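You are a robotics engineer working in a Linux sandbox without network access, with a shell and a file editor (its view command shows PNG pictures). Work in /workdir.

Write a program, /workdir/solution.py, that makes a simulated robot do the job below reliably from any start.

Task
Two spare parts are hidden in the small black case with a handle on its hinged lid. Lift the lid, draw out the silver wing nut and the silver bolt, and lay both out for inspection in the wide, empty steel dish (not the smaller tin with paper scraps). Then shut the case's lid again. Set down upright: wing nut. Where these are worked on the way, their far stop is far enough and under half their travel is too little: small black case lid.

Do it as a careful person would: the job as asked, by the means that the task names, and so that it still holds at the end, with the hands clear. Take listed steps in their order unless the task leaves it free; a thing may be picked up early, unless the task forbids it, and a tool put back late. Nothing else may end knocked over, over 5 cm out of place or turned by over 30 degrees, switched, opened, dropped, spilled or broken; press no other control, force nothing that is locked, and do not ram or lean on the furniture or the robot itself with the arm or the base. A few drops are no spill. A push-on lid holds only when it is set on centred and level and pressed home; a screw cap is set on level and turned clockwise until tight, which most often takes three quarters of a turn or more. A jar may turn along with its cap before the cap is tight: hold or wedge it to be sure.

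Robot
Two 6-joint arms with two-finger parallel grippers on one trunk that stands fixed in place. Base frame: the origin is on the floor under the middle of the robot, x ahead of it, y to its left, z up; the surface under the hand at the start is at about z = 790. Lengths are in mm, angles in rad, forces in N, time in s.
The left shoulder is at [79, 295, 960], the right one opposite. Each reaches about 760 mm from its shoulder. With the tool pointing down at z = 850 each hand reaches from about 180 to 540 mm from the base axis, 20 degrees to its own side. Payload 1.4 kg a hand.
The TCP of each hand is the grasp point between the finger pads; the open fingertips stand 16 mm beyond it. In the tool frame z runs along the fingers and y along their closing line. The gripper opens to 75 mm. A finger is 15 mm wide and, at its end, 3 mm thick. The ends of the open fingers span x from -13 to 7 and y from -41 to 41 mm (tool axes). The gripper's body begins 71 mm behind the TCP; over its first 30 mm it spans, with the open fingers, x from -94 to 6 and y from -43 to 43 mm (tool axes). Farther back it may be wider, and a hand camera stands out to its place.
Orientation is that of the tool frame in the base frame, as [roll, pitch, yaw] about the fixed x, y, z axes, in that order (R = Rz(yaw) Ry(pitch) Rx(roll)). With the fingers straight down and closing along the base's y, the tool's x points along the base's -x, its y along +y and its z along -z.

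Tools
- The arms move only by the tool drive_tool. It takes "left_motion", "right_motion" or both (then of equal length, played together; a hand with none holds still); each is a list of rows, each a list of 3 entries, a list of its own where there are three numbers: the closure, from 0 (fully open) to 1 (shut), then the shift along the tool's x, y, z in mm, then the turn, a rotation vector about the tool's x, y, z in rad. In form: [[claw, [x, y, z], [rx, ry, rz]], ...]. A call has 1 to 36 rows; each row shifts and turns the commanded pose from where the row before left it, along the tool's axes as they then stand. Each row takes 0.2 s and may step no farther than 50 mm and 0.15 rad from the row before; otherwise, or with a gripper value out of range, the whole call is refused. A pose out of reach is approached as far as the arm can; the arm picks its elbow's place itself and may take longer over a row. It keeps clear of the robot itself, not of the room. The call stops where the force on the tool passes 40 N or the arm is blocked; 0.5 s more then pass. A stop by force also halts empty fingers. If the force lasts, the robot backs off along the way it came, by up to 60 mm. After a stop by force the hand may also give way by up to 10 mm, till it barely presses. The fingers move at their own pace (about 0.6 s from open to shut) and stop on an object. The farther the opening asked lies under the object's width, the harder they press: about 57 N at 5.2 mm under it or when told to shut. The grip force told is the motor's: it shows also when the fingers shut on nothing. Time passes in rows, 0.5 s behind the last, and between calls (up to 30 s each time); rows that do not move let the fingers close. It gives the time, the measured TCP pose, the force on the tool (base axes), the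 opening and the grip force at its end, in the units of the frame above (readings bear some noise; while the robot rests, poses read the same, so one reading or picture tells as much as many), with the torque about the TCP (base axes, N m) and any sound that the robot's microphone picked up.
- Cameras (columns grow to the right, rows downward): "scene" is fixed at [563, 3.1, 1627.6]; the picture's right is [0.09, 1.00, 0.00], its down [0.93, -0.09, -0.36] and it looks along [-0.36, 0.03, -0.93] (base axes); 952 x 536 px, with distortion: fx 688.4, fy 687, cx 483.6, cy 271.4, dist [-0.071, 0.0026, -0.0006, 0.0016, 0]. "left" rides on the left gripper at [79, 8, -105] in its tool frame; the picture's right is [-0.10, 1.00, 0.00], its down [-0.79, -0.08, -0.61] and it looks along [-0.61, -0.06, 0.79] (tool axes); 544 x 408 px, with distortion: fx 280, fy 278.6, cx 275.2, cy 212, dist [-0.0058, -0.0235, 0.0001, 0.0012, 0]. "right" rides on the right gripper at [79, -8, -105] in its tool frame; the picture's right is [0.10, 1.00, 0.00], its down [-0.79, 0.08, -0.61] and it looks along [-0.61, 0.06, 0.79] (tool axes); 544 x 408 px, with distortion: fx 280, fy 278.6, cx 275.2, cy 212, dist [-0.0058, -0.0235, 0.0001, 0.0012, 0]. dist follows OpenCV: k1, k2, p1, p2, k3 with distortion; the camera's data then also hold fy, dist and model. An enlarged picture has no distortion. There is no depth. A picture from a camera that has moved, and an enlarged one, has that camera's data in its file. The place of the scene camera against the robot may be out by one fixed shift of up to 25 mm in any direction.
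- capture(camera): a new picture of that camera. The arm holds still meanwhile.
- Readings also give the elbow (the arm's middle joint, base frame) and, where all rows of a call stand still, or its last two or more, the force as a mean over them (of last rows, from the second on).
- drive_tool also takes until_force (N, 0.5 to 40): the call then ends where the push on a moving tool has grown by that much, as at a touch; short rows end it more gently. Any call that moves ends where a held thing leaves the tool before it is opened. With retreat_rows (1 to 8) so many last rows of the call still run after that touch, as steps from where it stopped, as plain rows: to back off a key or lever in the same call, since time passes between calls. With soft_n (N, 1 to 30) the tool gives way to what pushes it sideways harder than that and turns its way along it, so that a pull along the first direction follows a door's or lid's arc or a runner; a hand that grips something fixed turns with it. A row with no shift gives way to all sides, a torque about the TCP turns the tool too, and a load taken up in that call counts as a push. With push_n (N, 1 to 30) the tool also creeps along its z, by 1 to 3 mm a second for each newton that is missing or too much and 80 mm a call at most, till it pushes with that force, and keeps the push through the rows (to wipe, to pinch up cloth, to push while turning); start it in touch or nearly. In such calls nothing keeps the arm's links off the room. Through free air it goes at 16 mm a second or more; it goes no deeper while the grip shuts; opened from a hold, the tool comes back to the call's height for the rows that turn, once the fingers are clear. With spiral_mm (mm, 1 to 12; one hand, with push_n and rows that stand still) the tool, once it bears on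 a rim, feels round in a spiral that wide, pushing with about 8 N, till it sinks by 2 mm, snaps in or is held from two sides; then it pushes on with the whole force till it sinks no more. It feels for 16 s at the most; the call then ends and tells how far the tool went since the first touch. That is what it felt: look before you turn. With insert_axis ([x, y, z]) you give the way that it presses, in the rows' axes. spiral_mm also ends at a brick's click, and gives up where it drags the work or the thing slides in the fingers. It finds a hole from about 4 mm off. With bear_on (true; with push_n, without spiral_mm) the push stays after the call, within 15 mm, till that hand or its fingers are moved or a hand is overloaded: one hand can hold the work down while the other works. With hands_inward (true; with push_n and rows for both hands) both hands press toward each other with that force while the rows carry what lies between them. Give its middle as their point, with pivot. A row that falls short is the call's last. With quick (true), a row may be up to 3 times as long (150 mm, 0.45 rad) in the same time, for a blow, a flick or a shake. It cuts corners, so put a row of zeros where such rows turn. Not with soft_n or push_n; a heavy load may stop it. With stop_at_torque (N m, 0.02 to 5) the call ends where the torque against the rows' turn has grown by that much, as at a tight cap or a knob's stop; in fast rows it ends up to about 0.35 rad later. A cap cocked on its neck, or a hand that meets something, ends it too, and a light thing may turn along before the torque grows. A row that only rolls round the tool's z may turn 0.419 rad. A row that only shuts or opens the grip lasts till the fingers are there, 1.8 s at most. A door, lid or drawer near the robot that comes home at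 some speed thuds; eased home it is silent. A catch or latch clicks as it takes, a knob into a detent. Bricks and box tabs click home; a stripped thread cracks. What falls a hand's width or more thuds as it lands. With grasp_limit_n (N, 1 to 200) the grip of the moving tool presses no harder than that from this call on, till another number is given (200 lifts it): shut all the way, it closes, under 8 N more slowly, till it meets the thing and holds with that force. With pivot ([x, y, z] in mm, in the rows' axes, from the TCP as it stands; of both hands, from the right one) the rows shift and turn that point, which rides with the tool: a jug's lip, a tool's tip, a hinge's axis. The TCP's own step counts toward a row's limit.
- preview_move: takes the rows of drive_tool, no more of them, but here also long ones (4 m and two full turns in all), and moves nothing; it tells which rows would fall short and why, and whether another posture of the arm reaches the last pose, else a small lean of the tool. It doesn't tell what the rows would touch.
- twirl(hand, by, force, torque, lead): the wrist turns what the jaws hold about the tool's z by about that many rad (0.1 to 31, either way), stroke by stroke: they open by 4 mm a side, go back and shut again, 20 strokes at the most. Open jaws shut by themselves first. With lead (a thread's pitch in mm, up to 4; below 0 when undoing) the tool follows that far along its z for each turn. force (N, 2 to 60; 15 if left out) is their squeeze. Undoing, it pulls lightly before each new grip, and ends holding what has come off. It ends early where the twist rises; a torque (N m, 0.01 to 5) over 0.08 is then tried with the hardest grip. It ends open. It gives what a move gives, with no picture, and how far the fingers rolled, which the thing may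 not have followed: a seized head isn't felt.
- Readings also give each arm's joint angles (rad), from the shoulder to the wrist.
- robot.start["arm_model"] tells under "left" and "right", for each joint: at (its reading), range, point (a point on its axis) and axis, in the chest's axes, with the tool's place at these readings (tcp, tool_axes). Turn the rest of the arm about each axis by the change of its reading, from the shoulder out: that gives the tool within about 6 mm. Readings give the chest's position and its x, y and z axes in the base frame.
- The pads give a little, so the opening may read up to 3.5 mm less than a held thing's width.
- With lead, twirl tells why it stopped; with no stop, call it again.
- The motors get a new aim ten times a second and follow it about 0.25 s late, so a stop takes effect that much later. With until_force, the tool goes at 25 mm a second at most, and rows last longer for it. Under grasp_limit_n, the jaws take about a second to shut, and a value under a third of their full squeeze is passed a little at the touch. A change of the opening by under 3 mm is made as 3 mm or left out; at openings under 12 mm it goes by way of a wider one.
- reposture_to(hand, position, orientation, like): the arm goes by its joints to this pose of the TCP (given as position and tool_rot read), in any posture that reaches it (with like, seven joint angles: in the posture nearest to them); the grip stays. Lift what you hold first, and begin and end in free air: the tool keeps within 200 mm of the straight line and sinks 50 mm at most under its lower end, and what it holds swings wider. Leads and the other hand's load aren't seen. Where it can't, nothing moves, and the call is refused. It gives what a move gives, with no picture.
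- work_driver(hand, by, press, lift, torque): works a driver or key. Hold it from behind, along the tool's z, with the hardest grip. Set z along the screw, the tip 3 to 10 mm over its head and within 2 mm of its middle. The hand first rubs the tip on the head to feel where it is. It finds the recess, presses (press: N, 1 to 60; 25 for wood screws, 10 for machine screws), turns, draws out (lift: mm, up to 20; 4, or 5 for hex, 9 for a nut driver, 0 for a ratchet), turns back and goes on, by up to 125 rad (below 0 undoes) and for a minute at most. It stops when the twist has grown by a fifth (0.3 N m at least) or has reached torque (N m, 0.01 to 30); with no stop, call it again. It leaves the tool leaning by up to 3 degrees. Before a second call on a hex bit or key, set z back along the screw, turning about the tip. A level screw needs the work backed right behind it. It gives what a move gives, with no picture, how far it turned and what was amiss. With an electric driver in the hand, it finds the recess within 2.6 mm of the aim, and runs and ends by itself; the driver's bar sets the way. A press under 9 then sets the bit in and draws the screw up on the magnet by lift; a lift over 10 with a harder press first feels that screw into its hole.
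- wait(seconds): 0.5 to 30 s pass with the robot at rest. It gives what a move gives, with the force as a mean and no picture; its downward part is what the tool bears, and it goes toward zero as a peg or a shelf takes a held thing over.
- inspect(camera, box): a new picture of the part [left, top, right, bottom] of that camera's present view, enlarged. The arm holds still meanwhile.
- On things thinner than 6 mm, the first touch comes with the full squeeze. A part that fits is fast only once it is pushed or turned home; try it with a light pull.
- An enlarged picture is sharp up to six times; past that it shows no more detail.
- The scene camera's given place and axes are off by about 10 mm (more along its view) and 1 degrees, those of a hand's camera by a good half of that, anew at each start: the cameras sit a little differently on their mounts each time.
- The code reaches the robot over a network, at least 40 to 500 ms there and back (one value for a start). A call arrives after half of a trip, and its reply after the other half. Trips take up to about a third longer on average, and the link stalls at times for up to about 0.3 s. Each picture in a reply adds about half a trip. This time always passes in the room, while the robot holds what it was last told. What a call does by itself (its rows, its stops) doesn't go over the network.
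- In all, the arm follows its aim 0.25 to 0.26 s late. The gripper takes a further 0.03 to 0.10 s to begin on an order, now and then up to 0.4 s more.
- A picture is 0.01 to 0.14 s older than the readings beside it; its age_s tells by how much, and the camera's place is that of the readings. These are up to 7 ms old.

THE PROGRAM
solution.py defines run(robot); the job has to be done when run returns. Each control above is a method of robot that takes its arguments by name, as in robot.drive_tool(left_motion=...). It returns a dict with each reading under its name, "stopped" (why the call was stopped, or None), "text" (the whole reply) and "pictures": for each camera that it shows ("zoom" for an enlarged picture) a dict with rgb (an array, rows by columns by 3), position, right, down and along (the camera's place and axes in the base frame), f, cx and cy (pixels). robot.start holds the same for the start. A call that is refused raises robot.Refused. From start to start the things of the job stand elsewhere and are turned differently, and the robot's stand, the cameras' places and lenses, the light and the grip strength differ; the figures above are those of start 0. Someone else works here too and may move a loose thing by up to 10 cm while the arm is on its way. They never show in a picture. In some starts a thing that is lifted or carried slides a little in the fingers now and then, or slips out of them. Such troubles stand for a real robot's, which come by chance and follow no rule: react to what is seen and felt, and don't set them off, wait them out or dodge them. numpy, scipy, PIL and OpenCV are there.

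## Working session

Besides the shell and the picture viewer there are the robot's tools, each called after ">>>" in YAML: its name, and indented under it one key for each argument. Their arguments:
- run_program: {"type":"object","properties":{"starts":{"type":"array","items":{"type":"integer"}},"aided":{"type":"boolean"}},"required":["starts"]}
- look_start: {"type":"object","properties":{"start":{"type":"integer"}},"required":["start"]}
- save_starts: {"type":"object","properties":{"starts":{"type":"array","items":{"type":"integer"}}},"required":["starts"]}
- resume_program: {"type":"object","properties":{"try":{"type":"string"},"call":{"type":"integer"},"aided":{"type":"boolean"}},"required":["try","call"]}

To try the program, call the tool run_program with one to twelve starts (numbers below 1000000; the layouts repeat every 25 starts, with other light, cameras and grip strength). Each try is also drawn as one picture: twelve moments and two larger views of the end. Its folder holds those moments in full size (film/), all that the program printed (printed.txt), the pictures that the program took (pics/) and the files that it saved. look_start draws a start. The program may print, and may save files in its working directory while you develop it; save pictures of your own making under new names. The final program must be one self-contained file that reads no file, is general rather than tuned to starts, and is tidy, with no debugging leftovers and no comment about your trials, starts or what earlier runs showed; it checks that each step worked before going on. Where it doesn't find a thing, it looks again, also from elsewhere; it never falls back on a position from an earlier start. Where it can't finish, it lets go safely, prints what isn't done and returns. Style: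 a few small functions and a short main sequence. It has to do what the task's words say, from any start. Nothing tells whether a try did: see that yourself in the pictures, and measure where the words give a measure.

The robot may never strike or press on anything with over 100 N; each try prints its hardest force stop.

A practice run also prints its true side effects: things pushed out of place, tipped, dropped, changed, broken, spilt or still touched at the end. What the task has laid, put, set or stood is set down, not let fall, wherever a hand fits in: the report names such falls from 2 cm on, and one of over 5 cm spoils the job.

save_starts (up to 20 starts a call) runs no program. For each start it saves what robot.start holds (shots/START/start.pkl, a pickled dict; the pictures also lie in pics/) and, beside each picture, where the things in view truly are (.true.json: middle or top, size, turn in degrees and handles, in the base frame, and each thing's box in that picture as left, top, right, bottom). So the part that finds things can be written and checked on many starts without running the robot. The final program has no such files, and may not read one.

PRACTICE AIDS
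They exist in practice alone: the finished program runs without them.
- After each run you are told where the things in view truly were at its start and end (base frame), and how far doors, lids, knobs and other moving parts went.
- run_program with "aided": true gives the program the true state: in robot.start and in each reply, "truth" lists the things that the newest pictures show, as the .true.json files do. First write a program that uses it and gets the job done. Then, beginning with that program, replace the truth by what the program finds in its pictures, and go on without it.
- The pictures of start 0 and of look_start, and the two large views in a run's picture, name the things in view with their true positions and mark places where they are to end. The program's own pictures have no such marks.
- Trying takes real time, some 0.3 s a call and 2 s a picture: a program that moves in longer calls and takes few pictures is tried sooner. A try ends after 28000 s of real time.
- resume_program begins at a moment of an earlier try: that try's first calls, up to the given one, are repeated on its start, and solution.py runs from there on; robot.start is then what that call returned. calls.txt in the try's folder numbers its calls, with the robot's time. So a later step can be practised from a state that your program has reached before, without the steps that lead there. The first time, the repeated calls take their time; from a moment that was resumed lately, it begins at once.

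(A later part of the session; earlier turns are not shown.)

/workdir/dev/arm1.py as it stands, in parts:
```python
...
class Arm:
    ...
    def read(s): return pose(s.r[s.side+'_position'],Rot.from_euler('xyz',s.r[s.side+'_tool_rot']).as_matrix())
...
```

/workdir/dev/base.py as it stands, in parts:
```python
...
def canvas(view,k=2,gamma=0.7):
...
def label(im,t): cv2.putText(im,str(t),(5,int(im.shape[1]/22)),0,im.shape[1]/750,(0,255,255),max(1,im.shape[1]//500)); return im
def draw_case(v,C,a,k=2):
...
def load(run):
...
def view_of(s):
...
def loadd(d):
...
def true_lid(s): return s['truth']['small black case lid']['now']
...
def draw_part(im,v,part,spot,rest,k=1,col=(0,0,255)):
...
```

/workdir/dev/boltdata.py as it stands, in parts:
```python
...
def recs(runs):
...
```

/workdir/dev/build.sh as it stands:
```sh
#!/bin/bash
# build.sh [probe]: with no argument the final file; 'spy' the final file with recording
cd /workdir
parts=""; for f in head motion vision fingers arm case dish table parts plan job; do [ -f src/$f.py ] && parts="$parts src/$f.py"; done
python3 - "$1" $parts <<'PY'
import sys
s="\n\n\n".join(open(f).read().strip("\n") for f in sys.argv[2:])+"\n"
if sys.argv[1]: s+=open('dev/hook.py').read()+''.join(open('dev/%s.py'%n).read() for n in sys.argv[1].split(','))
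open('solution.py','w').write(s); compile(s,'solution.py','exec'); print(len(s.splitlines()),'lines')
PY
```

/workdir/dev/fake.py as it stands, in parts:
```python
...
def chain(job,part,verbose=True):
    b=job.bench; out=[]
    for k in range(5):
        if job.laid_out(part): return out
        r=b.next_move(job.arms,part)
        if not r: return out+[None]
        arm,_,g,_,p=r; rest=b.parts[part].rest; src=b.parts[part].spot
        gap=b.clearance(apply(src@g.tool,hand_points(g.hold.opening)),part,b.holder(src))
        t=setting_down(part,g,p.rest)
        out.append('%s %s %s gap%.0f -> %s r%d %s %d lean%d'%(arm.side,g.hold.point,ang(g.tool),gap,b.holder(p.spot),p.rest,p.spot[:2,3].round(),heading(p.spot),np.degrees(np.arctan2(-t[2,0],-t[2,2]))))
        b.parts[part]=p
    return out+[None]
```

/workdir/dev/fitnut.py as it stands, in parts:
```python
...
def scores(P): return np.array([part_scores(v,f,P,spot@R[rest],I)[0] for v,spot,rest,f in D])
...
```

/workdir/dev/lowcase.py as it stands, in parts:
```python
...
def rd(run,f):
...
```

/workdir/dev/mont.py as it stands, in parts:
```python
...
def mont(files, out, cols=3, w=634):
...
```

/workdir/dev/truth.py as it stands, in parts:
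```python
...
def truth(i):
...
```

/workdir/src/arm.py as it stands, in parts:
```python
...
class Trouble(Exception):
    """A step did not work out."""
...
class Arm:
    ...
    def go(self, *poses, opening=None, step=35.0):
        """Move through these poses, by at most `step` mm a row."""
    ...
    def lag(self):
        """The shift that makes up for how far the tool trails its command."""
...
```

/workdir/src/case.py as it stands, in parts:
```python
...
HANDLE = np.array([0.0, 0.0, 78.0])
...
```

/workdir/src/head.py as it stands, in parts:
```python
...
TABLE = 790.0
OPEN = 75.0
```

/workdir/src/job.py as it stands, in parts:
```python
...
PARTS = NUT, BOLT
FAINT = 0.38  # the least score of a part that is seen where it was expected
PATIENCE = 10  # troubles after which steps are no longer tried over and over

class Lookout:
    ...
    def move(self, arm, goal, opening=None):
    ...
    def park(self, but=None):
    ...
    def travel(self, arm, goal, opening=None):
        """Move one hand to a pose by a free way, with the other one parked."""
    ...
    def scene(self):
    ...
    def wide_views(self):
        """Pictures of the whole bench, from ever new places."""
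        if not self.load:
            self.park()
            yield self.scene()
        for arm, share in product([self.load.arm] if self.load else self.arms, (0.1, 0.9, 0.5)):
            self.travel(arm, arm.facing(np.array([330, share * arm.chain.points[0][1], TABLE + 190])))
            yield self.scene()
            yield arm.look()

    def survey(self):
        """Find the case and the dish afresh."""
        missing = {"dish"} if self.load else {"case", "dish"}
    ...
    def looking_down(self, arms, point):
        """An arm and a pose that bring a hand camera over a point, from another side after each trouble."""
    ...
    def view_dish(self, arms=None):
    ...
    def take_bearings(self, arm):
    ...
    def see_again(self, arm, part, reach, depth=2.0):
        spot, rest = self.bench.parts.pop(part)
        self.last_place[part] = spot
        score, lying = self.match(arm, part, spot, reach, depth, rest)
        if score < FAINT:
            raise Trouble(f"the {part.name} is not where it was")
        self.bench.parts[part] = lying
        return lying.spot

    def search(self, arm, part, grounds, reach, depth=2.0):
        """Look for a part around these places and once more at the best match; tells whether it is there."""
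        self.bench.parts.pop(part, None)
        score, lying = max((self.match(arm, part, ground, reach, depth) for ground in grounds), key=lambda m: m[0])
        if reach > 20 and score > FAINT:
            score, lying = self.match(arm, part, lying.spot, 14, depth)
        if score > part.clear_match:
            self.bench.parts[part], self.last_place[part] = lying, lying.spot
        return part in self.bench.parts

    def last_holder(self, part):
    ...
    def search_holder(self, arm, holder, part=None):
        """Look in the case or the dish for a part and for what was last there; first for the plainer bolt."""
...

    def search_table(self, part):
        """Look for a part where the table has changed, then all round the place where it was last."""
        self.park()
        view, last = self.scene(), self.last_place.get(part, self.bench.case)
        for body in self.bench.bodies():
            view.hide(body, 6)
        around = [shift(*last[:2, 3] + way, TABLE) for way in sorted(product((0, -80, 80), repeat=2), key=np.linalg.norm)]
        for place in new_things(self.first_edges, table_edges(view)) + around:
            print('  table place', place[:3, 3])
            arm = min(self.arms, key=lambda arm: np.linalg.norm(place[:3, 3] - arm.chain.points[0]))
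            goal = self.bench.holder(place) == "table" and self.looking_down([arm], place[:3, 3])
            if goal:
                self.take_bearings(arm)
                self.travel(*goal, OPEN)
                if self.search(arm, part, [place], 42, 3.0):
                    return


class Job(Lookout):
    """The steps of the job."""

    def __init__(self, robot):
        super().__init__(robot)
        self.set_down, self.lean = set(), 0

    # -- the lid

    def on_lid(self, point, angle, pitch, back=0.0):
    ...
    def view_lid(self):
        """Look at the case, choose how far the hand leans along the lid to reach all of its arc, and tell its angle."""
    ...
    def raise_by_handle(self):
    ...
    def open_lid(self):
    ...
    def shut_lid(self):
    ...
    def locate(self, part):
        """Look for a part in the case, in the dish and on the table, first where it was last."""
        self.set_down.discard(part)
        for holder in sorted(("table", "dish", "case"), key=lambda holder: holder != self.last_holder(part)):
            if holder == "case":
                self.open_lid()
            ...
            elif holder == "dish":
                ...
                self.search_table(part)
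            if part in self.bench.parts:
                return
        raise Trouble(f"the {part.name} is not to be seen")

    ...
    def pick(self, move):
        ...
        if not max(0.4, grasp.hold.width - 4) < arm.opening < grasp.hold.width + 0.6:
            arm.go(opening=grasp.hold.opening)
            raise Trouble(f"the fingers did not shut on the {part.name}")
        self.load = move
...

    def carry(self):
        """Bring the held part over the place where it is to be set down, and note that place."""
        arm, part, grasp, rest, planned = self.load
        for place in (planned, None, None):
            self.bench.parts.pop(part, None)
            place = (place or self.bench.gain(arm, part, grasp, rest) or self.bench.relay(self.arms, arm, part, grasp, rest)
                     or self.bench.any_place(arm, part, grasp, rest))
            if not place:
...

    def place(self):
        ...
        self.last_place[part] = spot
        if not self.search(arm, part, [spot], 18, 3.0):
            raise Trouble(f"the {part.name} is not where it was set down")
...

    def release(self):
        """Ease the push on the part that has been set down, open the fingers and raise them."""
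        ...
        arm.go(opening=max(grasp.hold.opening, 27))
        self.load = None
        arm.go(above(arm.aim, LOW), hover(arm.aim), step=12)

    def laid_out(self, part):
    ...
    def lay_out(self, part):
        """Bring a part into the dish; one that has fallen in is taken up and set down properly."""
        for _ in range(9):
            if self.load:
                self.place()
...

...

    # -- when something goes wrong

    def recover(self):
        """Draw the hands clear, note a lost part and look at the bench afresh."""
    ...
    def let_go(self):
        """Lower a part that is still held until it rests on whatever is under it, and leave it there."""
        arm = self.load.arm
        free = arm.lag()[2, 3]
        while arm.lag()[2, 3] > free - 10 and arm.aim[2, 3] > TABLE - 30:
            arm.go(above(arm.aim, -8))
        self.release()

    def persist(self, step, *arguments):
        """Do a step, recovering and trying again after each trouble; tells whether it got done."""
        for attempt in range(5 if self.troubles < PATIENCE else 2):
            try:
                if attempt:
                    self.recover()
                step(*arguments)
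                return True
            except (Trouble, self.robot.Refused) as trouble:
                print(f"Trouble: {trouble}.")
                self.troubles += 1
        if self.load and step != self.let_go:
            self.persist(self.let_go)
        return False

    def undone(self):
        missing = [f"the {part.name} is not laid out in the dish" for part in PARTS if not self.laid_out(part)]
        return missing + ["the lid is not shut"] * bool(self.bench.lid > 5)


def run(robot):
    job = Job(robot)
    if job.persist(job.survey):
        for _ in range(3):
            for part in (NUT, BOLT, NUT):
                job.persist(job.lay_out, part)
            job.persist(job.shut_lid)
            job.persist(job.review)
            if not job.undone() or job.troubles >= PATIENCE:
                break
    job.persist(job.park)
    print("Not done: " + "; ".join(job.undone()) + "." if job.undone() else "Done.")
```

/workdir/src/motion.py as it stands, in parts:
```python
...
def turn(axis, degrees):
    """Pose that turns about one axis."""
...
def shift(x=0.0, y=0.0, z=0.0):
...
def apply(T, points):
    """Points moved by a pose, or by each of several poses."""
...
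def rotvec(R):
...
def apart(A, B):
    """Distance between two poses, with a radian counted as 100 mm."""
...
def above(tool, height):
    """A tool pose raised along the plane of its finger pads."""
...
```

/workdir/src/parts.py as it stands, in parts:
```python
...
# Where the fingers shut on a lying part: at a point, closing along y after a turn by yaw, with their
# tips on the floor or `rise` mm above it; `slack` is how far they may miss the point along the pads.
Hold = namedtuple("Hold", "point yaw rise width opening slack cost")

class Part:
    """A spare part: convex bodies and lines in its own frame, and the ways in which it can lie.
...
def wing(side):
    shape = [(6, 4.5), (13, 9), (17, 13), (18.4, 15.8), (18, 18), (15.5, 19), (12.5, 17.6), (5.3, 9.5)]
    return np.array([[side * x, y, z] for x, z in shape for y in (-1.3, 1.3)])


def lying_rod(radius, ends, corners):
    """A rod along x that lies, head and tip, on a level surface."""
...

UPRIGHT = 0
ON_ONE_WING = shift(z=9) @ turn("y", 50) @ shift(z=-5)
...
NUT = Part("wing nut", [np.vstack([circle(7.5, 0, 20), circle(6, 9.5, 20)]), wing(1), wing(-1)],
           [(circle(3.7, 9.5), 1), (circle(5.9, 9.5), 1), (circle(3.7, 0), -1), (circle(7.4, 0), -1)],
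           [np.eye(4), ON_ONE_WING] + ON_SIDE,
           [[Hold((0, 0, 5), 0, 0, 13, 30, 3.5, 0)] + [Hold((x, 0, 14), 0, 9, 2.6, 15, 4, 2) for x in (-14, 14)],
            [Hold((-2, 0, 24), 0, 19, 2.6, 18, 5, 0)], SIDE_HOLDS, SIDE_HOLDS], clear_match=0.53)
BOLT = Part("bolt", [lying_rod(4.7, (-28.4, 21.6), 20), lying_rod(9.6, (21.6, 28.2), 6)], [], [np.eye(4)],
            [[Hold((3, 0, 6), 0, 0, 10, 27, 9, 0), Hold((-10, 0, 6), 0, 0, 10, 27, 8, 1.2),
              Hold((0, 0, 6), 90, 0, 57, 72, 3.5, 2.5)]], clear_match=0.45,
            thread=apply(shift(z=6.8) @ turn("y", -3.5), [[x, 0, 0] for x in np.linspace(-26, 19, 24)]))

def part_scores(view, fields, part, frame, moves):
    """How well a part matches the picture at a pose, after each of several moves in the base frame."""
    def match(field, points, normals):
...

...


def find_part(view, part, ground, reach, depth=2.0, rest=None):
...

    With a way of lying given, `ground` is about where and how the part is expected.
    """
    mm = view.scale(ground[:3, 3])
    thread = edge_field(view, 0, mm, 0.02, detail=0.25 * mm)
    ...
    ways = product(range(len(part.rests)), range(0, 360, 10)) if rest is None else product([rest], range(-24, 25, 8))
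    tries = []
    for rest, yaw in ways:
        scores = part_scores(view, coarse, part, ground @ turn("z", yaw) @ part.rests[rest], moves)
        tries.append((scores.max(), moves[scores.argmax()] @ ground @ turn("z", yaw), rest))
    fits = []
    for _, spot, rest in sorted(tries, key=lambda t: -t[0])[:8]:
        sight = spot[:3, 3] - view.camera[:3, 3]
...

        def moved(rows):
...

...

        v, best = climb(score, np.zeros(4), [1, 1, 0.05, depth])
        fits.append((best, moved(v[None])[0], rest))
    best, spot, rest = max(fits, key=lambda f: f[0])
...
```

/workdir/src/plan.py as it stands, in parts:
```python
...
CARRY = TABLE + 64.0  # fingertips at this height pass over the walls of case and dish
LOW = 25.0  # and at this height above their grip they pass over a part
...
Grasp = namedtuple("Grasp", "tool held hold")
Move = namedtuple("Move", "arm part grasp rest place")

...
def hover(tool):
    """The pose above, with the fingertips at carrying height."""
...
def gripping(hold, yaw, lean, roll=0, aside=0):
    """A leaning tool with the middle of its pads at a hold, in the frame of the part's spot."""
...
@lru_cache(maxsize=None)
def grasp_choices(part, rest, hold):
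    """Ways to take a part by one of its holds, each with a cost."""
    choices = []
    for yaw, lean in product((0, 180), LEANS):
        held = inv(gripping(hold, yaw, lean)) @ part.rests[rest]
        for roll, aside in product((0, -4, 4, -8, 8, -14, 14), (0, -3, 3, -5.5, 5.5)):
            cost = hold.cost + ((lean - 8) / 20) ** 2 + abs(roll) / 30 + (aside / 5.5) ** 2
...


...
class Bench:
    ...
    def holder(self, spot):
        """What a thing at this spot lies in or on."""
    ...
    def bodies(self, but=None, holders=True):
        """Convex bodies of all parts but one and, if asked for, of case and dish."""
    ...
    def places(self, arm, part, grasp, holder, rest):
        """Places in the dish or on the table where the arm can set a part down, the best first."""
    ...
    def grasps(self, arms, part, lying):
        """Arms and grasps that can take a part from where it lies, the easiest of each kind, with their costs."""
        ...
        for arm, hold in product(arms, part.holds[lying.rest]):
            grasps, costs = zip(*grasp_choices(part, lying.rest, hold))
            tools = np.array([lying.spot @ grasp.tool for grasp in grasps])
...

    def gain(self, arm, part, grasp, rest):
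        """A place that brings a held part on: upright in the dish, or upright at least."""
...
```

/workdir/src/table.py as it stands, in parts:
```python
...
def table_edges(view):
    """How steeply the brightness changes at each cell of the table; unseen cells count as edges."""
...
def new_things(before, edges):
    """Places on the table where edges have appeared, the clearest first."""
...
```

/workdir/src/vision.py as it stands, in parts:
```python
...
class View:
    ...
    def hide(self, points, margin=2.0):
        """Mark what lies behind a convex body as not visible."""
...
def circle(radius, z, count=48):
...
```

```bash
cd /workdir/dev; sed -n '242,254p;276,287p' ../runs/029_start33/log.txt | cut -c1-170; python3 - <<'E'
from lowcase import *
run='029_start33'; S={s['call']:s for s in loadd(run)}; ims=[]
for r in rd(run,'reads'):
    s=S[r['call']]
    if 'raise' in s['tag']:
        ev,share,F,lid=r['out']; ims.append(label(draw_case(view_of(s),F,lid),f"c{r['call']} {share:.2f} {lid:.0f} true {true_lid(s):.0f} x{s['truth']['small black case']['centre'][0]}"))
        print(r['call'],(inv(F)@s['tool'])[:3,3].round(),(s['aim']-s['tool'])[:3,3].round(),np.degrees(rotvec(F[:3,:3])).round(1))
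mont(ims[:9],'m.png',3,500)
E
```

```text
  table place [ 383.1 -138.   790. ]
  part wing nut table 42 None 0.05 [ 347.5 -114.   789.8] 118 2
> view_case  call 328
  case left 1.0 0 [-1.3 -0.6 -0. ]
> raise_by_handle  call 331
  case left 0.96 0 [-3.3  8.7  7.9]
  case left 1.0 0 [ 2.6 -0.2 -2.3]
  case left 0.44 41 [32.3  2.2  2.6]
   lidtruth 21.6 [441.0, 99.0, 808.0]
LOCATED wing nut None truth [-122. -310.    1.] 114.0 114
Trouble: the case is not where it was.
   [call 340 heard: thud]
> survey  call 340
  table place [ 383.1 -138.   790. ]
  part wing nut table 42 None 0.35 [ 388.4 -176.5  789.9] 12 1
> view_case  call 364
  case left 1.0 0 [-7.1  2.5 -6. ]
> raise_by_handle  call 367
  case left 0.92 0 [-0.8  5.3  7. ]
  case left 0.82 0 [ 3.5 -2.4 -3.8]
  case left 1.0 37 [21.1 -5.5 -3.7]
   lidtruth 81.4 [461.0, 96.0, 808.0]
> swing_by_edge  call 378
  case left 0.96 83 [ 0.3 -2.7 -0.9]
   lidtruth 100.0 [462.0, 96.0, 808.0]
9 [-27.   7. 104.] [-3. -0.  1.] [ 1.1  0.1 -3.9]
12 [-5.  1. 83.] [ 3. -2.  0.] [ 1.1 -0.1 -3.5]
15 [ 40.   7. 103.] [ 3. -0. -1.] [ 1.1  1.  -3.2]
333 [-23.   5.  99.] [-7. -0.  5.] [ 1.3  0.1 -2.2]
336 [-5.  1. 85.] [-2. -3.  3.] [ 1.4  0.1 -1.8]
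339 [24.  0. 93.] [-2. -1.  0.] [ 1.6 -2.2 -4. ]
369 [-26.  11. 101.] [-7. -3.  4.] [ 1.2  0.2 -4.8]
372 [-5.  4. 85.] [-3. -3.  3.] [ 1.4  0.  -4.2]
375 [34.  6. 99.] [-2. -2.  0.] [ 1.1 -1.4 -2.7]
```

View /workdir/dev/m.png

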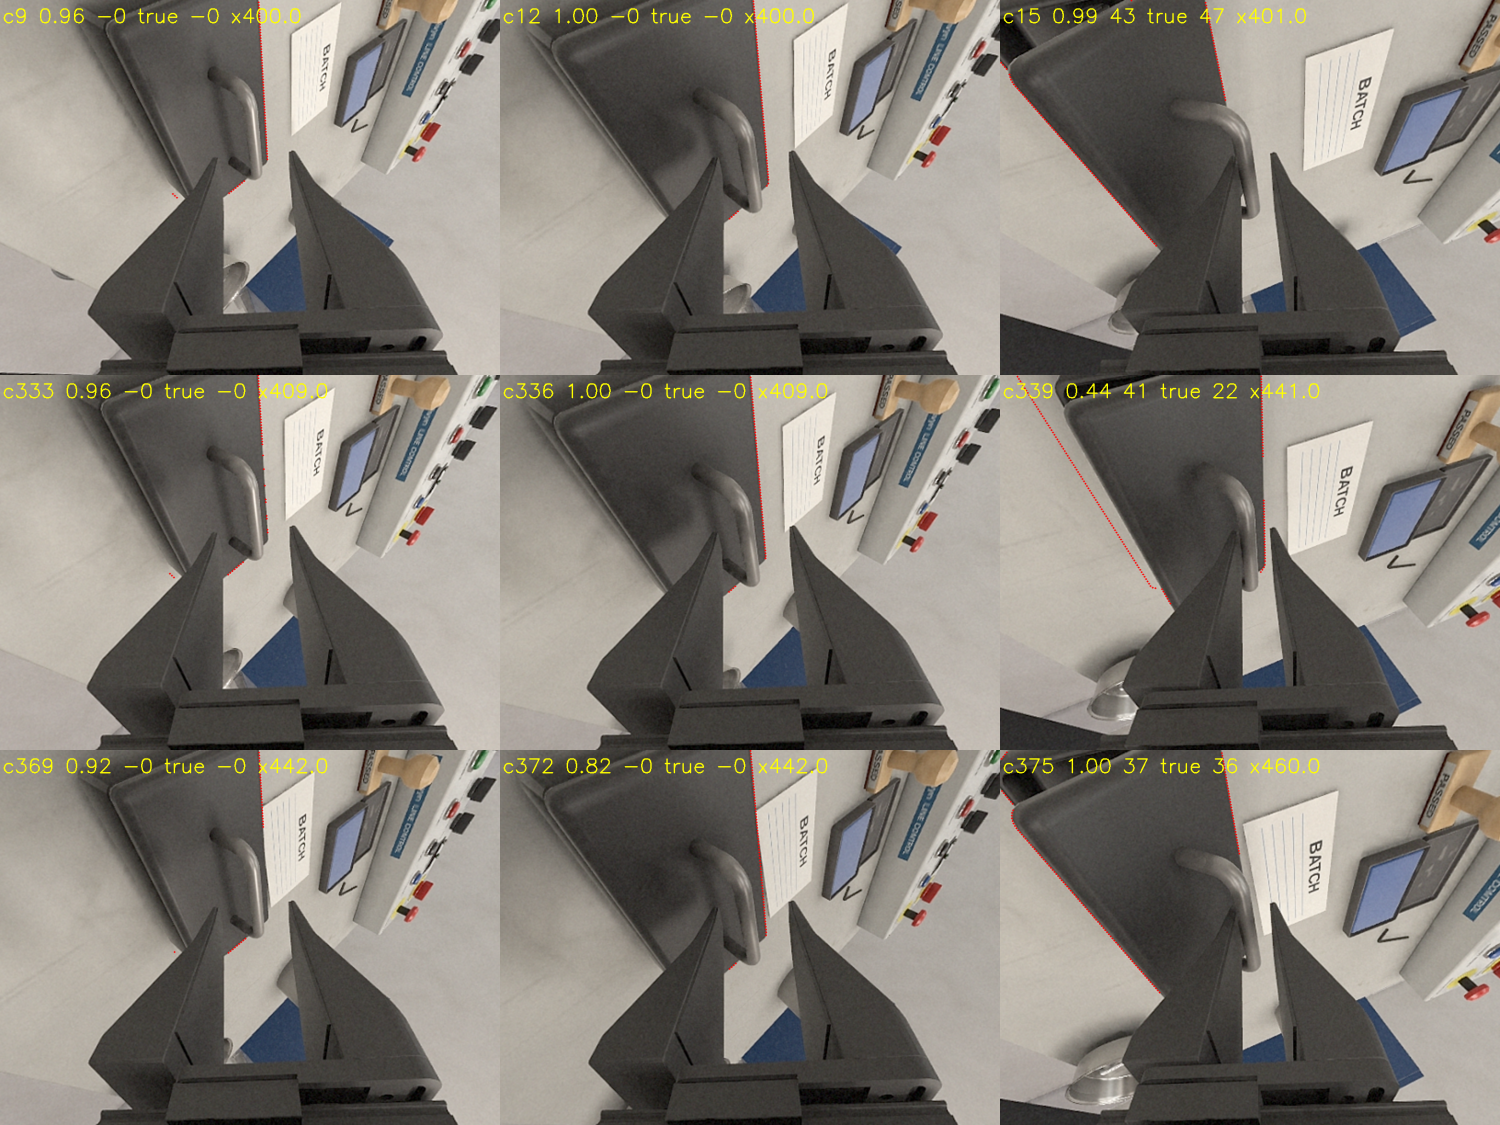

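```bash
cd /workdir/dev; grep -n "table place" ../runs/029_start33/log.txt | head -12 | cut -c1-60; python3 - <<'E'
from boltdata import *
ims=[]
for run,r,s,v in recs(['029_start33']):
    if r['reach']>=54 or (r['reach']==14 and r['call']>200):
        spot,rest,sc=r['out']; P=BOLT if r['part']=='bolt' else NUT
        im=canvas(v,1,.9); im[v.clear<.5]//=2
        ims.append(label(draw_part(im,v,P,spot,rest),f"c{r['call']} {P.name} {sc:.2f} r{rest} reach{r['reach']}"))
mont(ims[:10],'m.png',5,384)
E
```

```text
41:  table place [330. -78. 790.]
87:  table place [316.  88. 790.]
110:  table place [388. -16. 790.]
140:  table place [448.  28. 790.]
144:  table place [446. 162. 790.]
146:  table place [ 296.7 -165.   790. ]
147:  table place [ 296.7 -245.   790. ]
148:  table place [296.7 -85.  790. ]
150:  table place [ 216.7 -165.   790. ]
152:  table place [ 376.7 -165.   790. ]
154:  table place [ 216.7 -245.   790. ]
156:  table place [216.7 -85.  790. ]
```

View /workdir/dev/m.png

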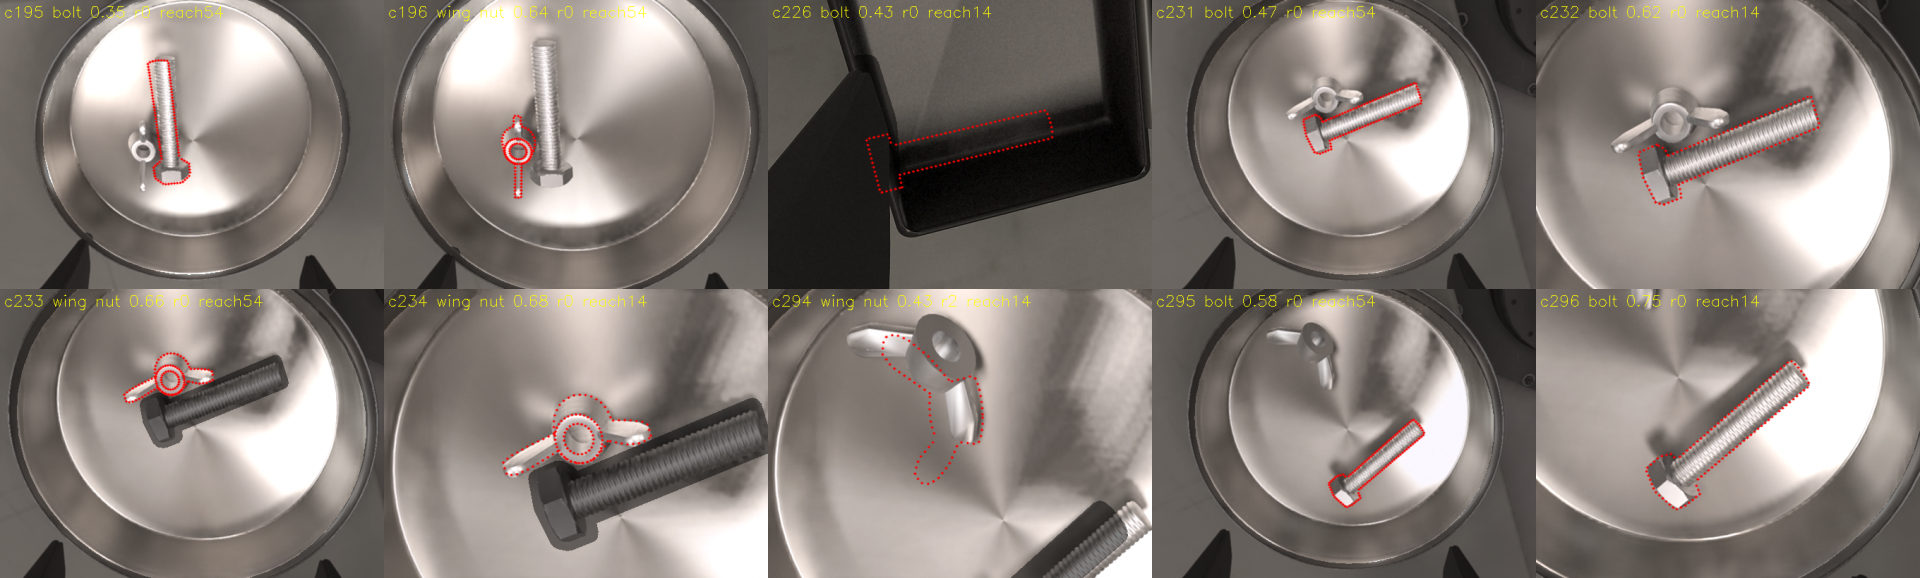

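```bash
cd /workdir; python3 - <<'E'
p='src/parts.py'; s=open(p).read()
s=s.replace('''# tips on the floor or `rise` mm above it; `slack` is how far they may miss the point along the pads.
Hold = namedtuple("Hold", "point yaw rise width opening slack cost")''','''# tips on the floor or `rise` mm above it. `slack` is how far they may miss the point along the pads,
# and `rest` is the way of lying that the part has once it is squeezed.
Hold = namedtuple("Hold", "point yaw rise width opening slack cost rest")''')
s=s.replace("shape = [(6, 4.5), (13, 9), (17, 13), (18.4, 15.8), (18, 18), (15.5, 19), (12.5, 17.6), (5.3, 9.5)]","shape = [(6.6, 3.3), (13.8, 9), (17, 13), (18.4, 15.8), (18, 18), (15, 19), (12.5, 17.6), (5.3, 9.5)]")
a=s.index("UPRIGHT = 0"); b=s.index("def part_scores")
s=s[:a]+'''UPRIGHT, FLAT, WINGS_DOWN, ON_ONE_WING = range(4)
BY_HUB_FACES = Hold((0, 0, 6), 0, 0, 13, 30, 3, 0, FLAT)
NUT = Part(
    "wing nut", bodies=[np.vstack([circle(7.7, 0, 20), circle(6, 9.3, 20)]), wing(1), wing(-1)],
    faces=[(circle(3.9, 9.3), 1), (circle(5.9, 9.3), 1), (circle(3.9, 0), -1), (circle(7.6, 0), -1)],
    rests=[np.eye(4)] + [shift(z=z) @ turn(axis, angle) @ shift(z=-5)
                         for z, axis, angle in ((6, "x", -90), (7.5, "x", -114), (9, "y", 50))],
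    holds=[[Hold((0, 0, 5), 0, 0, 13, 30, 3.5, 0, UPRIGHT)]
           + [Hold((x, 0, 14), 0, 9, 2.6, 15, 4, 2, UPRIGHT) for x in (-14, 14)],
           [Hold((0, 10, 6), 90, 0, 38, 50, 2.5, 0, FLAT), BY_HUB_FACES._replace(cost=1)],
           [BY_HUB_FACES],
           [Hold((-2, 0, 24), 0, 19, 2.6, 18, 5, 0, ON_ONE_WING)]],
    clear_match=0.47)
BOLT = Part(
    "bolt", bodies=[lying_rod(4.7, (-28.4, 21.6), 20), lying_rod(9.6, (21.6, 28.2), 6)], faces=[],
    rests=[np.eye(4)],
    holds=[[Hold((3, 0, 6), 0, 0, 10, 27, 9, 0, UPRIGHT), Hold((-10, 0, 6), 0, 0, 10, 27, 8, 1.2, UPRIGHT),
            Hold((0, 0, 6), 90, 0, 58, 72, 3.5, 2.5, UPRIGHT)]],
    clear_match=0.5, thread=apply(shift(z=6.8) @ turn("y", -3.5), [[x, 0, 0] for x in np.linspace(-26, 19, 24)]))


'''+s[b:]
s=s.replace('''    With a way of lying given, `ground` is about where and how the part is expected.
''','''    With a way of lying given, `ground` is about where and how the part is expected.
    Else the rarer ways of lying need a better match.
''')
s=s.replace("    tries = []\n    for rest, yaw in ways:","    doubt, tries = 0.02 * (rest is None), []\n    for rest, yaw in ways:")
s=s.replace("tries.append((scores.max(), moves","tries.append((scores.max() - doubt * rest, moves")
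s=s.replace("fits.append((best, moved(v[None])[0], rest))","fits.append((best - doubt * rest, moved(v[None])[0], rest))")
s=s.replace("key=lambda t: -t[0])[:8]:","key=lambda t: -t[0])[:10]:")
open(p,'w').write(s)

p='src/plan.py'; s=open(p).read()
s=s.replace('Move = namedtuple("Move", "arm part grasp rest place")','Move = namedtuple("Move", "arm part grasp place")')
s=s.replace("def grasp_choices(part, rest, hold):","def grasp_choices(part, hold):")
s=s.replace("    choices = []\n","    choices, rolls = [], (0, -4, 4, -8, 8, -14, 14) if hold.opening < 40 else [0]\n")
s=s.replace("held = inv(gripping(hold, yaw, lean)) @ part.rests[rest]","held = inv(gripping(hold, yaw, lean)) @ part.rests[hold.rest]")
s=s.replace("product((0, -4, 4, -8, 8, -14, 14), (0, -3, 3, -5.5, 5.5))","product(rolls, (0, -3, 3, -5.5, 5.5))")
s=s.replace("grasp_choices(part, lying.rest, hold)","grasp_choices(part, hold)")
a=s.index("    def gain(self")
s=s[:a]+'''    def gain(self, arm, part, grasp):
        """A place that brings a held part on: upright in the dish, or upright at least."""
        holders = ["dish"] if grasp.hold.rest == UPRIGHT else ["dish", "table"]
        return next((place for holder in holders for place in self.places(arm, part, grasp, holder, UPRIGHT)), None)

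    def relay(self, arms, arm, part, grasp):
        """A place on the table from which a new grasp brings a held part on, even if it lands a little askew."""
        tried = []
        for place in self.places(arm, part, grasp, "table", grasp.hold.rest):
            if len(tried) < 14 and all(apart(place.spot, spot) > 75 for spot in tried):
                tried.append(place.spot)
                askew = (place._replace(spot=place.spot @ turn("z", yaw)) for yaw in (-10, 10))
                if all(self.direct_move(self.grasps(arms, part, lying), part) for lying in askew):
                    return place
        return None

    def any_place(self, arm, part, grasp):
        return next(iter(self.places(arm, part, grasp, "table", grasp.hold.rest)), None)

    def direct_move(self, options, part):
        for cost, arm, grasp in options:
            place = cost < options[0][0] + (1.5 if grasp.hold.rest == UPRIGHT else 5) and self.gain(arm, part, grasp)
            if place:
                return Move(arm, part, grasp, place)
        return None

    def next_move(self, arms, part):
        """A move that brings a part on, at once or by way of the table; None if there is none."""
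        options, kinds = self.grasps(arms, part, self.parts[part]), {}
        for _, arm, grasp in options:
            kinds.setdefault((arm, grasp.hold, grasp.held[:3, 1].round().astype(int).tobytes()), (arm, grasp))
        relays = (Move(arm, part, grasp, find(arm, part, grasp))
                  for find in (partial(self.relay, arms), self.any_place) for arm, grasp in kinds.values())
        return self.direct_move(options, part) or next((move for move in relays if move.place), None)
'''
open(p,'w').write(s)

p='src/job.py'; s=open(p).read()
s=s.replace("arm, part, grasp, rest, planned = self.load","arm, part, grasp, planned = self.load")
s=s.replace('''self.bench.gain(arm, part, grasp, rest) or self.bench.relay(self.arms, arm, part, grasp, rest)
                     or self.bench.any_place(arm, part, grasp, rest))''','''self.bench.gain(arm, part, grasp) or self.bench.relay(self.arms, arm, part, grasp)
                     or self.bench.any_place(arm, part, grasp))''')
s=s.replace("if reach > 20 and score > FAINT:","if reach > 20 and score > 0.28:")
a=s.index("    def search_table(self"); b=s.index("class Job(Lookout)")
s=s[:a]+'''    def changed_places(self):
        """Where the table no longer looks as it did at first."""
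        self.park()
        view = self.scene()
        for body in self.bench.bodies():
            view.hide(body, 6)
        return new_things(self.first_edges, table_edges(view))

    def places_around(self, part):
        """Places on the table all round the one where a part was last, the nearest first."""
        last = self.last_place.get(part, self.bench.case)[:2, 3]
        return [shift(*last + way, TABLE) for way in sorted(product((0, -80, 80), repeat=2), key=np.linalg.norm)]

    def search_table(self, part, places):
        for place in places:
            print('  table place', place[:3, 3])
            view = self.bench.holder(place) == "table" and self.looking_down(self.arms, place[:3, 3])
            if view:
                self.take_bearings(view[0])
                self.travel(*view, OPEN)
                if self.search(view[0], part, [place], 42, 3.0):
                    return


'''+s[b:]
a=s.index("        for holder in sorted((\"table\""); b=s.index("            if part in self.bench.parts:\n                return\n        raise Trouble(f\"the {part.name} is not to be seen")
s=s[:a]+'''        last = self.last_holder(part)
        for where in sorted(("dish", "table", "case", "around"), key=lambda where: where != last):
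            if where == "case" and (last == "case" or self.bench.lid > 20):
                self.open_lid()
                self.search_holder(self.left, where, part)
            if where == "dish":
                self.search_holder(self.view_dish(), where, part)
            if where in ("table", "around"):
                self.search_table(part, self.changed_places() if where == "table" else self.places_around(part))
'''+s[b:]
s=s.replace('''            arm.go(opening=grasp.hold.opening)
            raise Trouble(f"the fingers did not shut''','''            arm.go(opening=grasp.hold.opening)
            raise Trouble(f"the fingers did not shut''')
s=s.replace("        for _ in range(9):\n            if self.load:","        for _ in range(14):\n            if self.load:")
s=s.replace("self.set_down, self.lean = set(), 0","self.set_down, self.lean, self.unsure = set(), 0, True")
s=s.replace("PATIENCE = 10 ","PATIENCE = 16 ")
a=s.index("    def persist(self")
s=s[:a]+'''    def persist(self, step, *arguments):
        """Do a step, recovering and trying again after each trouble; tells whether it got done."""
        for _ in range(8 if self.troubles < PATIENCE else 2):
            try:
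                if self.unsure:
                    self.recover()
                self.unsure = False
                step(*arguments)
                return True
            except (Trouble, self.robot.Refused) as trouble:
                print(f"Trouble: {trouble}.")
                self.troubles, self.unsure = self.troubles + 1, True
        return False

    def undone(self):
        missing = [f"the {part.name} is not laid out in the dish" for part in PARTS if not self.laid_out(part)]
        return missing + ["the lid is not shut"] * bool(self.bench.lid > 5)


def run(robot):
    job = Job(robot)
    for _ in range(4):
        for part in PARTS:
            if not job.persist(job.lay_out, part):
                job.let_go()
        job.persist(job.review)
        if all(map(job.laid_out, PARTS)) or job.troubles >= PATIENCE:
            break
    job.persist(job.shut_lid)
    job.persist(job.park)
    print("Not done: " + "; ".join(job.undone()) + "." if job.undone() else "Done.")
'''
s=s.replace('''        arm = self.load.arm
        free = arm.lag()[2, 3]
        while arm.lag()[2, 3] > free - 10 and arm.aim[2, 3] > TABLE - 30:
            arm.go(above(arm.aim, -8))
        self.release()
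''','''        if not self.load:
            return
        arm = self.load.arm
        free = arm.lag()[2, 3]
        with suppress(Trouble, self.robot.Refused):
            while arm.lag()[2, 3] > free - 10 and arm.aim[2, 3] > TABLE - 30:
                arm.go(above(arm.aim, -8))
        with suppress(Trouble, self.robot.Refused):
            self.release()
''')
open(p,'w').write(s)
p='dev/fake.py'; s=open(p).read()
s=s.replace("arm,_,g,_,p=r;","arm,_,g,p=r;")
open(p,'w').write(s)
E
cd dev; export OMP_NUM_THREADS=1 OPENBLAS_NUM_THREADS=1; (python3 cover.py nt1 14 1 v > /tmp/a.txt; python3 cover.py nt2 8 1 v >> /tmp/a.txt) & (python3 cover.py nd1 12 1 > /tmp/b.txt; python3 cover.py nc2 12 1 >> /tmp/b.txt; python3 cover.py nd2 12 1 >> /tmp/b.txt;  python3 cover.py nc1 12 1 >> /tmp/b.txt); wait; sed 's/ \+/ /g' /tmp/a.txt /tmp/b.txt | cut -c1-330
```

```text
7 [-85. -16.] 342 gap 24 left (0, 10, 6) [180. 32. 90.] gap3 -> table r0 [400. -40.] -59 lean-32 | right (0, 0, 5) [180. 5. 180.] gap38 -> dish r0 [ 435. -239.] 0 lean4
7 [ -19. -212.] 271 gap 18 right (0, 0, 6) [180. 5. -0.] gap23 -> table r1 [440. -80.] 119 lean4 | right (0, 10, 6) [180. 32. 90.] gap6 -> dish r0 [ 435. -239.] 180 lean-32
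6 [ -75. -256.] 145 gap 33 right (0, 10, 6) [180. 32. 90.] gap7 -> dish r0 [ 455. -269.] 180 lean-32
11 [ -62. -167.] 270 gap 72 right (0, 10, 6) [180. 5. -90.] gap33 -> table r1 [ 380. -100.] 0 lean4 | left (0, 10, 6) [180. 32. 90.] gap8 -> table r0 [400. -40.] -59 lean-32 | right (0, 0, 5) [180. 5. 180.] gap38 -> dish r0 [ 414. -247.] 0 lean4
1 [ 13. -156.] 346 gap 69 right (0, 10, 6) [-180. 25. -90.] gap13 -> table r1 [360. -40.] -40 lean24 | left (0, 10, 6) [180. 32. 90.] gap2 -> table r0 [360. -60.] -59 lean-32 | right (0, 0, 5) [180. 5. 180.] gap14 -> dish r0 [ 397. -168.] 19 lean4
14 [-83. -6.] 100 gap 36 left (0, 10, 6) [180. 32. 90.] gap33 -> dish r0 [343. -66.] -59 lean-32
6 [ 35. -141.] 231 gap 62 right (0, 10, 6) [180. -5. 90.] gap9 -> table r1 [ 420. -120.] 100 lean-4 | right (0, 10, 6) [180. 32. 90.] gap19 -> dish r0 [ 455. -269.] 180 lean-32
7 [ 33. -155.] 94 gap 68 right (0, 10, 6) [180. 32. 90.] gap29 -> dish r0 [ 435. -239.] 180 lean-32
10 [-85. -47.] 271 gap 31 left (0, 10, 6) [-180. 15. -90.] gap10 -> table r1 [340. 20.] 119 lean15 | left (0, 10, 6) [180. 32. 90.] gap6 -> dish r0 [ 344. -120.] 140 lean-32
7 [ -73. -114.] 101 gap 47 left (0, 10, 6) [180. 32. 90.] gap37 -> table r0 [400. -40.] -59 lean-32 | right (0, 0, 5) [180. 5. 180.] gap38 -> dish r0 [ 435. -239.] 0 lean4
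12 [ -84. -117.] 347 gap 34 left (0, 10, 6) [180. 32. 90.] gap2 -> dish r0 [399. -53.] -59 lean-32
12 [-38. -92.] 322 gap 3 left (0, 10, 6) [180. -5. 90.] gap8 -> table r1 [340. 60.] 40 lean-4 | left (0, 10, 6) [180. 32. 90.] gap36 -> dish r0 [399. -53.] -59 lean-32
13 [-74. -53.] 277 gap 18 left (0, 10, 6) [-180. 15. -90.] gap5 -> table r1 [380. -20.] 119 lean15 | left (0, 10, 6) [180. 32. 90.] gap13 -> dish r0 [ 422. -141.] -80 lean-32
0 [-56. -60.] 135 gap 7 left (0, 10, 6) [180. 32. 90.] gap12 -> dish r0 [408. -72.] -59 lean-32
nt1 14 of 14 3.1s each
7 [-85. -16.] 342 gap 25 left (0, 0, 6) [180. 15. 180.] gap12 -> table r1 [400. -20.] 0 lean15 | left (0, 10, 6) [180. 32. 90.] gap2 -> table r0 [400. -40.] -59 lean-32 | right (0, 0, 5) [180. 5. 180.] gap38 -> dish r0 [ 435. -239.] 0 lean4
7 [ -19. -212.] 271 gap 18 right (0, 0, 6) [180. 5. -0.] gap23 -> table r1 [440. -80.] 119 lean4 | right (0, 10, 6) [180. 32. 90.] gap6 -> dish r0 [ 435. -239.] 180 lean-32
6 [ -75. -256.] 145 gap 33 right (0, 0, 6) [180. 15. -0.] gap13 -> table r1 [ 460. -100.] 119 lean15 | right (0, 10, 6) [180. 32. 90.] gap10 -> dish r0 [ 455. -269.] 180 lean-32
11 [ -62. -167.] 270 gap 72 right (0, 0, 6) [180. 5. -0.] gap42 -> table r1 [420. -80.] 119 lean4 | right (0, 10, 6) [180. 32. 90.] gap9 -> dish r0 [ 414. -247.] 180 lean-32
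1 [ 13. -156.] 346 gap 69 right (0, 0, 6) [172. 15. 178.] gap49 -> table r1 [380. -60.] 40 lean15 | left (0, 10, 6) [180. 32. 90.] gap35 -> table r0 [360. -60.] -59 lean-32 | right (0, 0, 5) [180. 5. 180.] gap14 -> dish r0 [ 397. -168.] 19 lean4
14 [-83. -6.] 100 gap 35 left (0, 0, 6) [180. 5. -0.] gap10 -> table r1 [300. 240.] 160 lean4 | left (0, 10, 6) [180. 32. 90.] gap14 -> dish r0 [343. -66.] -59 lean-32
6 [ 35. -141.] 231 gap 62 right (0, 0, 6) [180. 25. -0.] gap19 -> table r1 [ 420. -120.] 119 lean24 | right (0, 10, 6) [180. 32. 90.] gap9 -> dish r0 [ 455. -269.] 180 lean-32
7 [ 33. -155.] 94 gap 68 right (0, 0, 6) [-176. 15. -179.] gap14 -> table r1 [ 480. -100.] 19 lean15 | left (0, 10, 6) [180. 32. 90.] gap2 -> table r0 [400. -40.] -59 lean-32 | right (0, 0, 5) [180. 5. 180.] gap38 -> dish r0 [ 435. -239.] 0 lean4
nt2 8 of 8 4.8s each
nd1 12 of 12 4.6s each
6 [ 2. -5.] 14 gap 0 None
9 [-23. 41.] 283 gap 2 None
10 [-25. -17.] 297 gap 4 None
nc2 9 of 12 2.2s each
nd2 12 of 12 4.7s each
9 [-23. 41.] 283 gap 1 None
10 [-25. -17.] 297 gap 4 None
nc1 10 of 12 2.6s each
```

```bash
cd /workdir; python3 - <<'E'
p='src/parts.py'; s=open(p).read()
s=s.replace("           [BY_HUB_FACES],\n","           [BY_HUB_FACES, Hold((0, 9.5, 3), 90, 0, 38, 50, 2.5, 6, WINGS_DOWN)],\n")
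open(p,'w').write(s)
p='src/job.py'; s=open(p).read()
a=s.index("    # -- when something goes wrong")
s=s[:a]+'''    def fill_dish(self):
        """Lay out both parts, and again whichever is then not seen to lie as it should."""
        for _ in range(3):
            for part in PARTS:
                if not self.persist(self.lay_out, part) and self.load:
                    self.let_go()
            self.persist(self.review)
            if all(map(self.laid_out, PARTS)) or self.troubles >= PATIENCE:
                return

    # -- when something goes wrong

    def draw_clear(self):
        """Note a lost part and raise the hands out of the case or the dish, or off the lid."""
        self.load = self.load and self.load._replace(place=None)
        if self.load and self.load.arm.opening < 0.4:
            self.last_place[self.load.part] = self.load.arm.tool
            self.bench.parts.pop(self.load.part, None)
            self.load = None
        for arm in self.arms:
            with suppress(*self.mishaps):
                if arm.aim[2, 3] < CARRY:
                    arm.go(hover(arm.aim), step=12)
                elif arm.aim[2, 3] < TABLE + 135 and not self.load:
                    arm.go(arm.aim @ shift(z=-50), opening=max(arm.asked, 26), step=15)

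    def let_go(self):
        """Lower a part that is still held until it rests on whatever is under it, and leave it there."""
        arm = self.load.arm
        free = arm.lag()[2, 3]
        with suppress(*self.mishaps):
            while arm.opening > 0.4 and arm.lag()[2, 3] > free - 10 and arm.aim[2, 3] > TABLE - 30:
                arm.go(above(arm.aim, -8))
        with suppress(*self.mishaps):
            self.release()

    def persist(self, step, *arguments):
        """Do a step; after each trouble look at the bench afresh and try again. Tells whether it got done."""
        for _ in range(8 if self.troubles < PATIENCE else 2):
            try:
                if self.unsure:
                    self.draw_clear()
                    self.survey()
                self.unsure = False
                step(*arguments)
                return True
            except self.mishaps as trouble:
                print(f"Trouble: {trouble}.")
                self.troubles, self.unsure = self.troubles + 1, True
        return False

    def finish(self):
        """Take the hands away and tell what is not done."""
        with suppress(*self.mishaps):
            if self.unsure:
                self.draw_clear()
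            self.park()
        undone = [f"the {part.name} is not laid out in the dish" for part in PARTS if not self.laid_out(part)]
        undone += ["the lid is not shut"] * bool(self.bench.lid > 5)
        print("Not done: " + "; ".join(undone) + "." if undone else "Done.")


def run(robot):
    job = Job(robot)
    for _ in range(2):  # the second round only looks, unless something is amiss
        job.fill_dish()
        if job.bench.lid > 5:
            job.persist(job.shut_lid)
    job.finish()
'''
s=s.replace("        self.set_down, self.lean, self.unsure = set(), 0, True\n","        self.set_down, self.lean, self.unsure = set(), 0, True\n        self.mishaps = Trouble, robot.Refused\n")
s=s.replace('''        self.load = None
        arm.go(above(arm.aim, LOW), hover(arm.aim), step=12)''','''        self.last_place[self.load.part], self.load = arm.tool, None
        arm.go(above(arm.aim, LOW), hover(arm.aim), step=12)''')
s=s.replace("        self.last_place[part] = spot\n        if not self.search(arm, part, [spot], 18, 3.0):","        if not self.search(arm, part, [spot], 18, 3.0):")
open(p,'w').write(s)
E
cat > dev/lidprobe.py <<'E'
def _finish(s):
    pos=lambda: s.robot.truth['small black case']['centre'][:2]
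    base_handle=Job.at_handle; out=[]
    for b0,b1,p0 in ((-6,6,-45),(3,3,-57),(-6,6,-57),(-6,-6,-45),(3,3,-45)):
        def at(self,angle,back=None):
            if back is None: back=np.interp(angle,[0,55,70],[b0,b1,3])
            return self.on_lid(HANDLE,angle,p0+(-8-p0)*angle/82,back)
        try:
            s.view_lid(); Job.at_handle=at; a=pos(); s.raise_by_handle(); Job.at_handle=base_handle; s.view_lid(); b=pos(); lid=s.bench.lid
            s.shut_lid(); out.append('%s: open %s lid %d, shut %s'%((b0,b1,p0),np.subtract(b,a),lid,np.subtract(pos(),b)))
        except Trouble as e:
            Job.at_handle=base_handle; out.append('%s: %s %s'%((b0,b1,p0),e,np.subtract(pos(),a))); s.unsure=True; s.persist(s.shut_lid)
    print('DROP '+' | '.join(out))
Job.finish=_finish
E
dev/build.sh spy,lidprobe
```

```text
1622 lines
```

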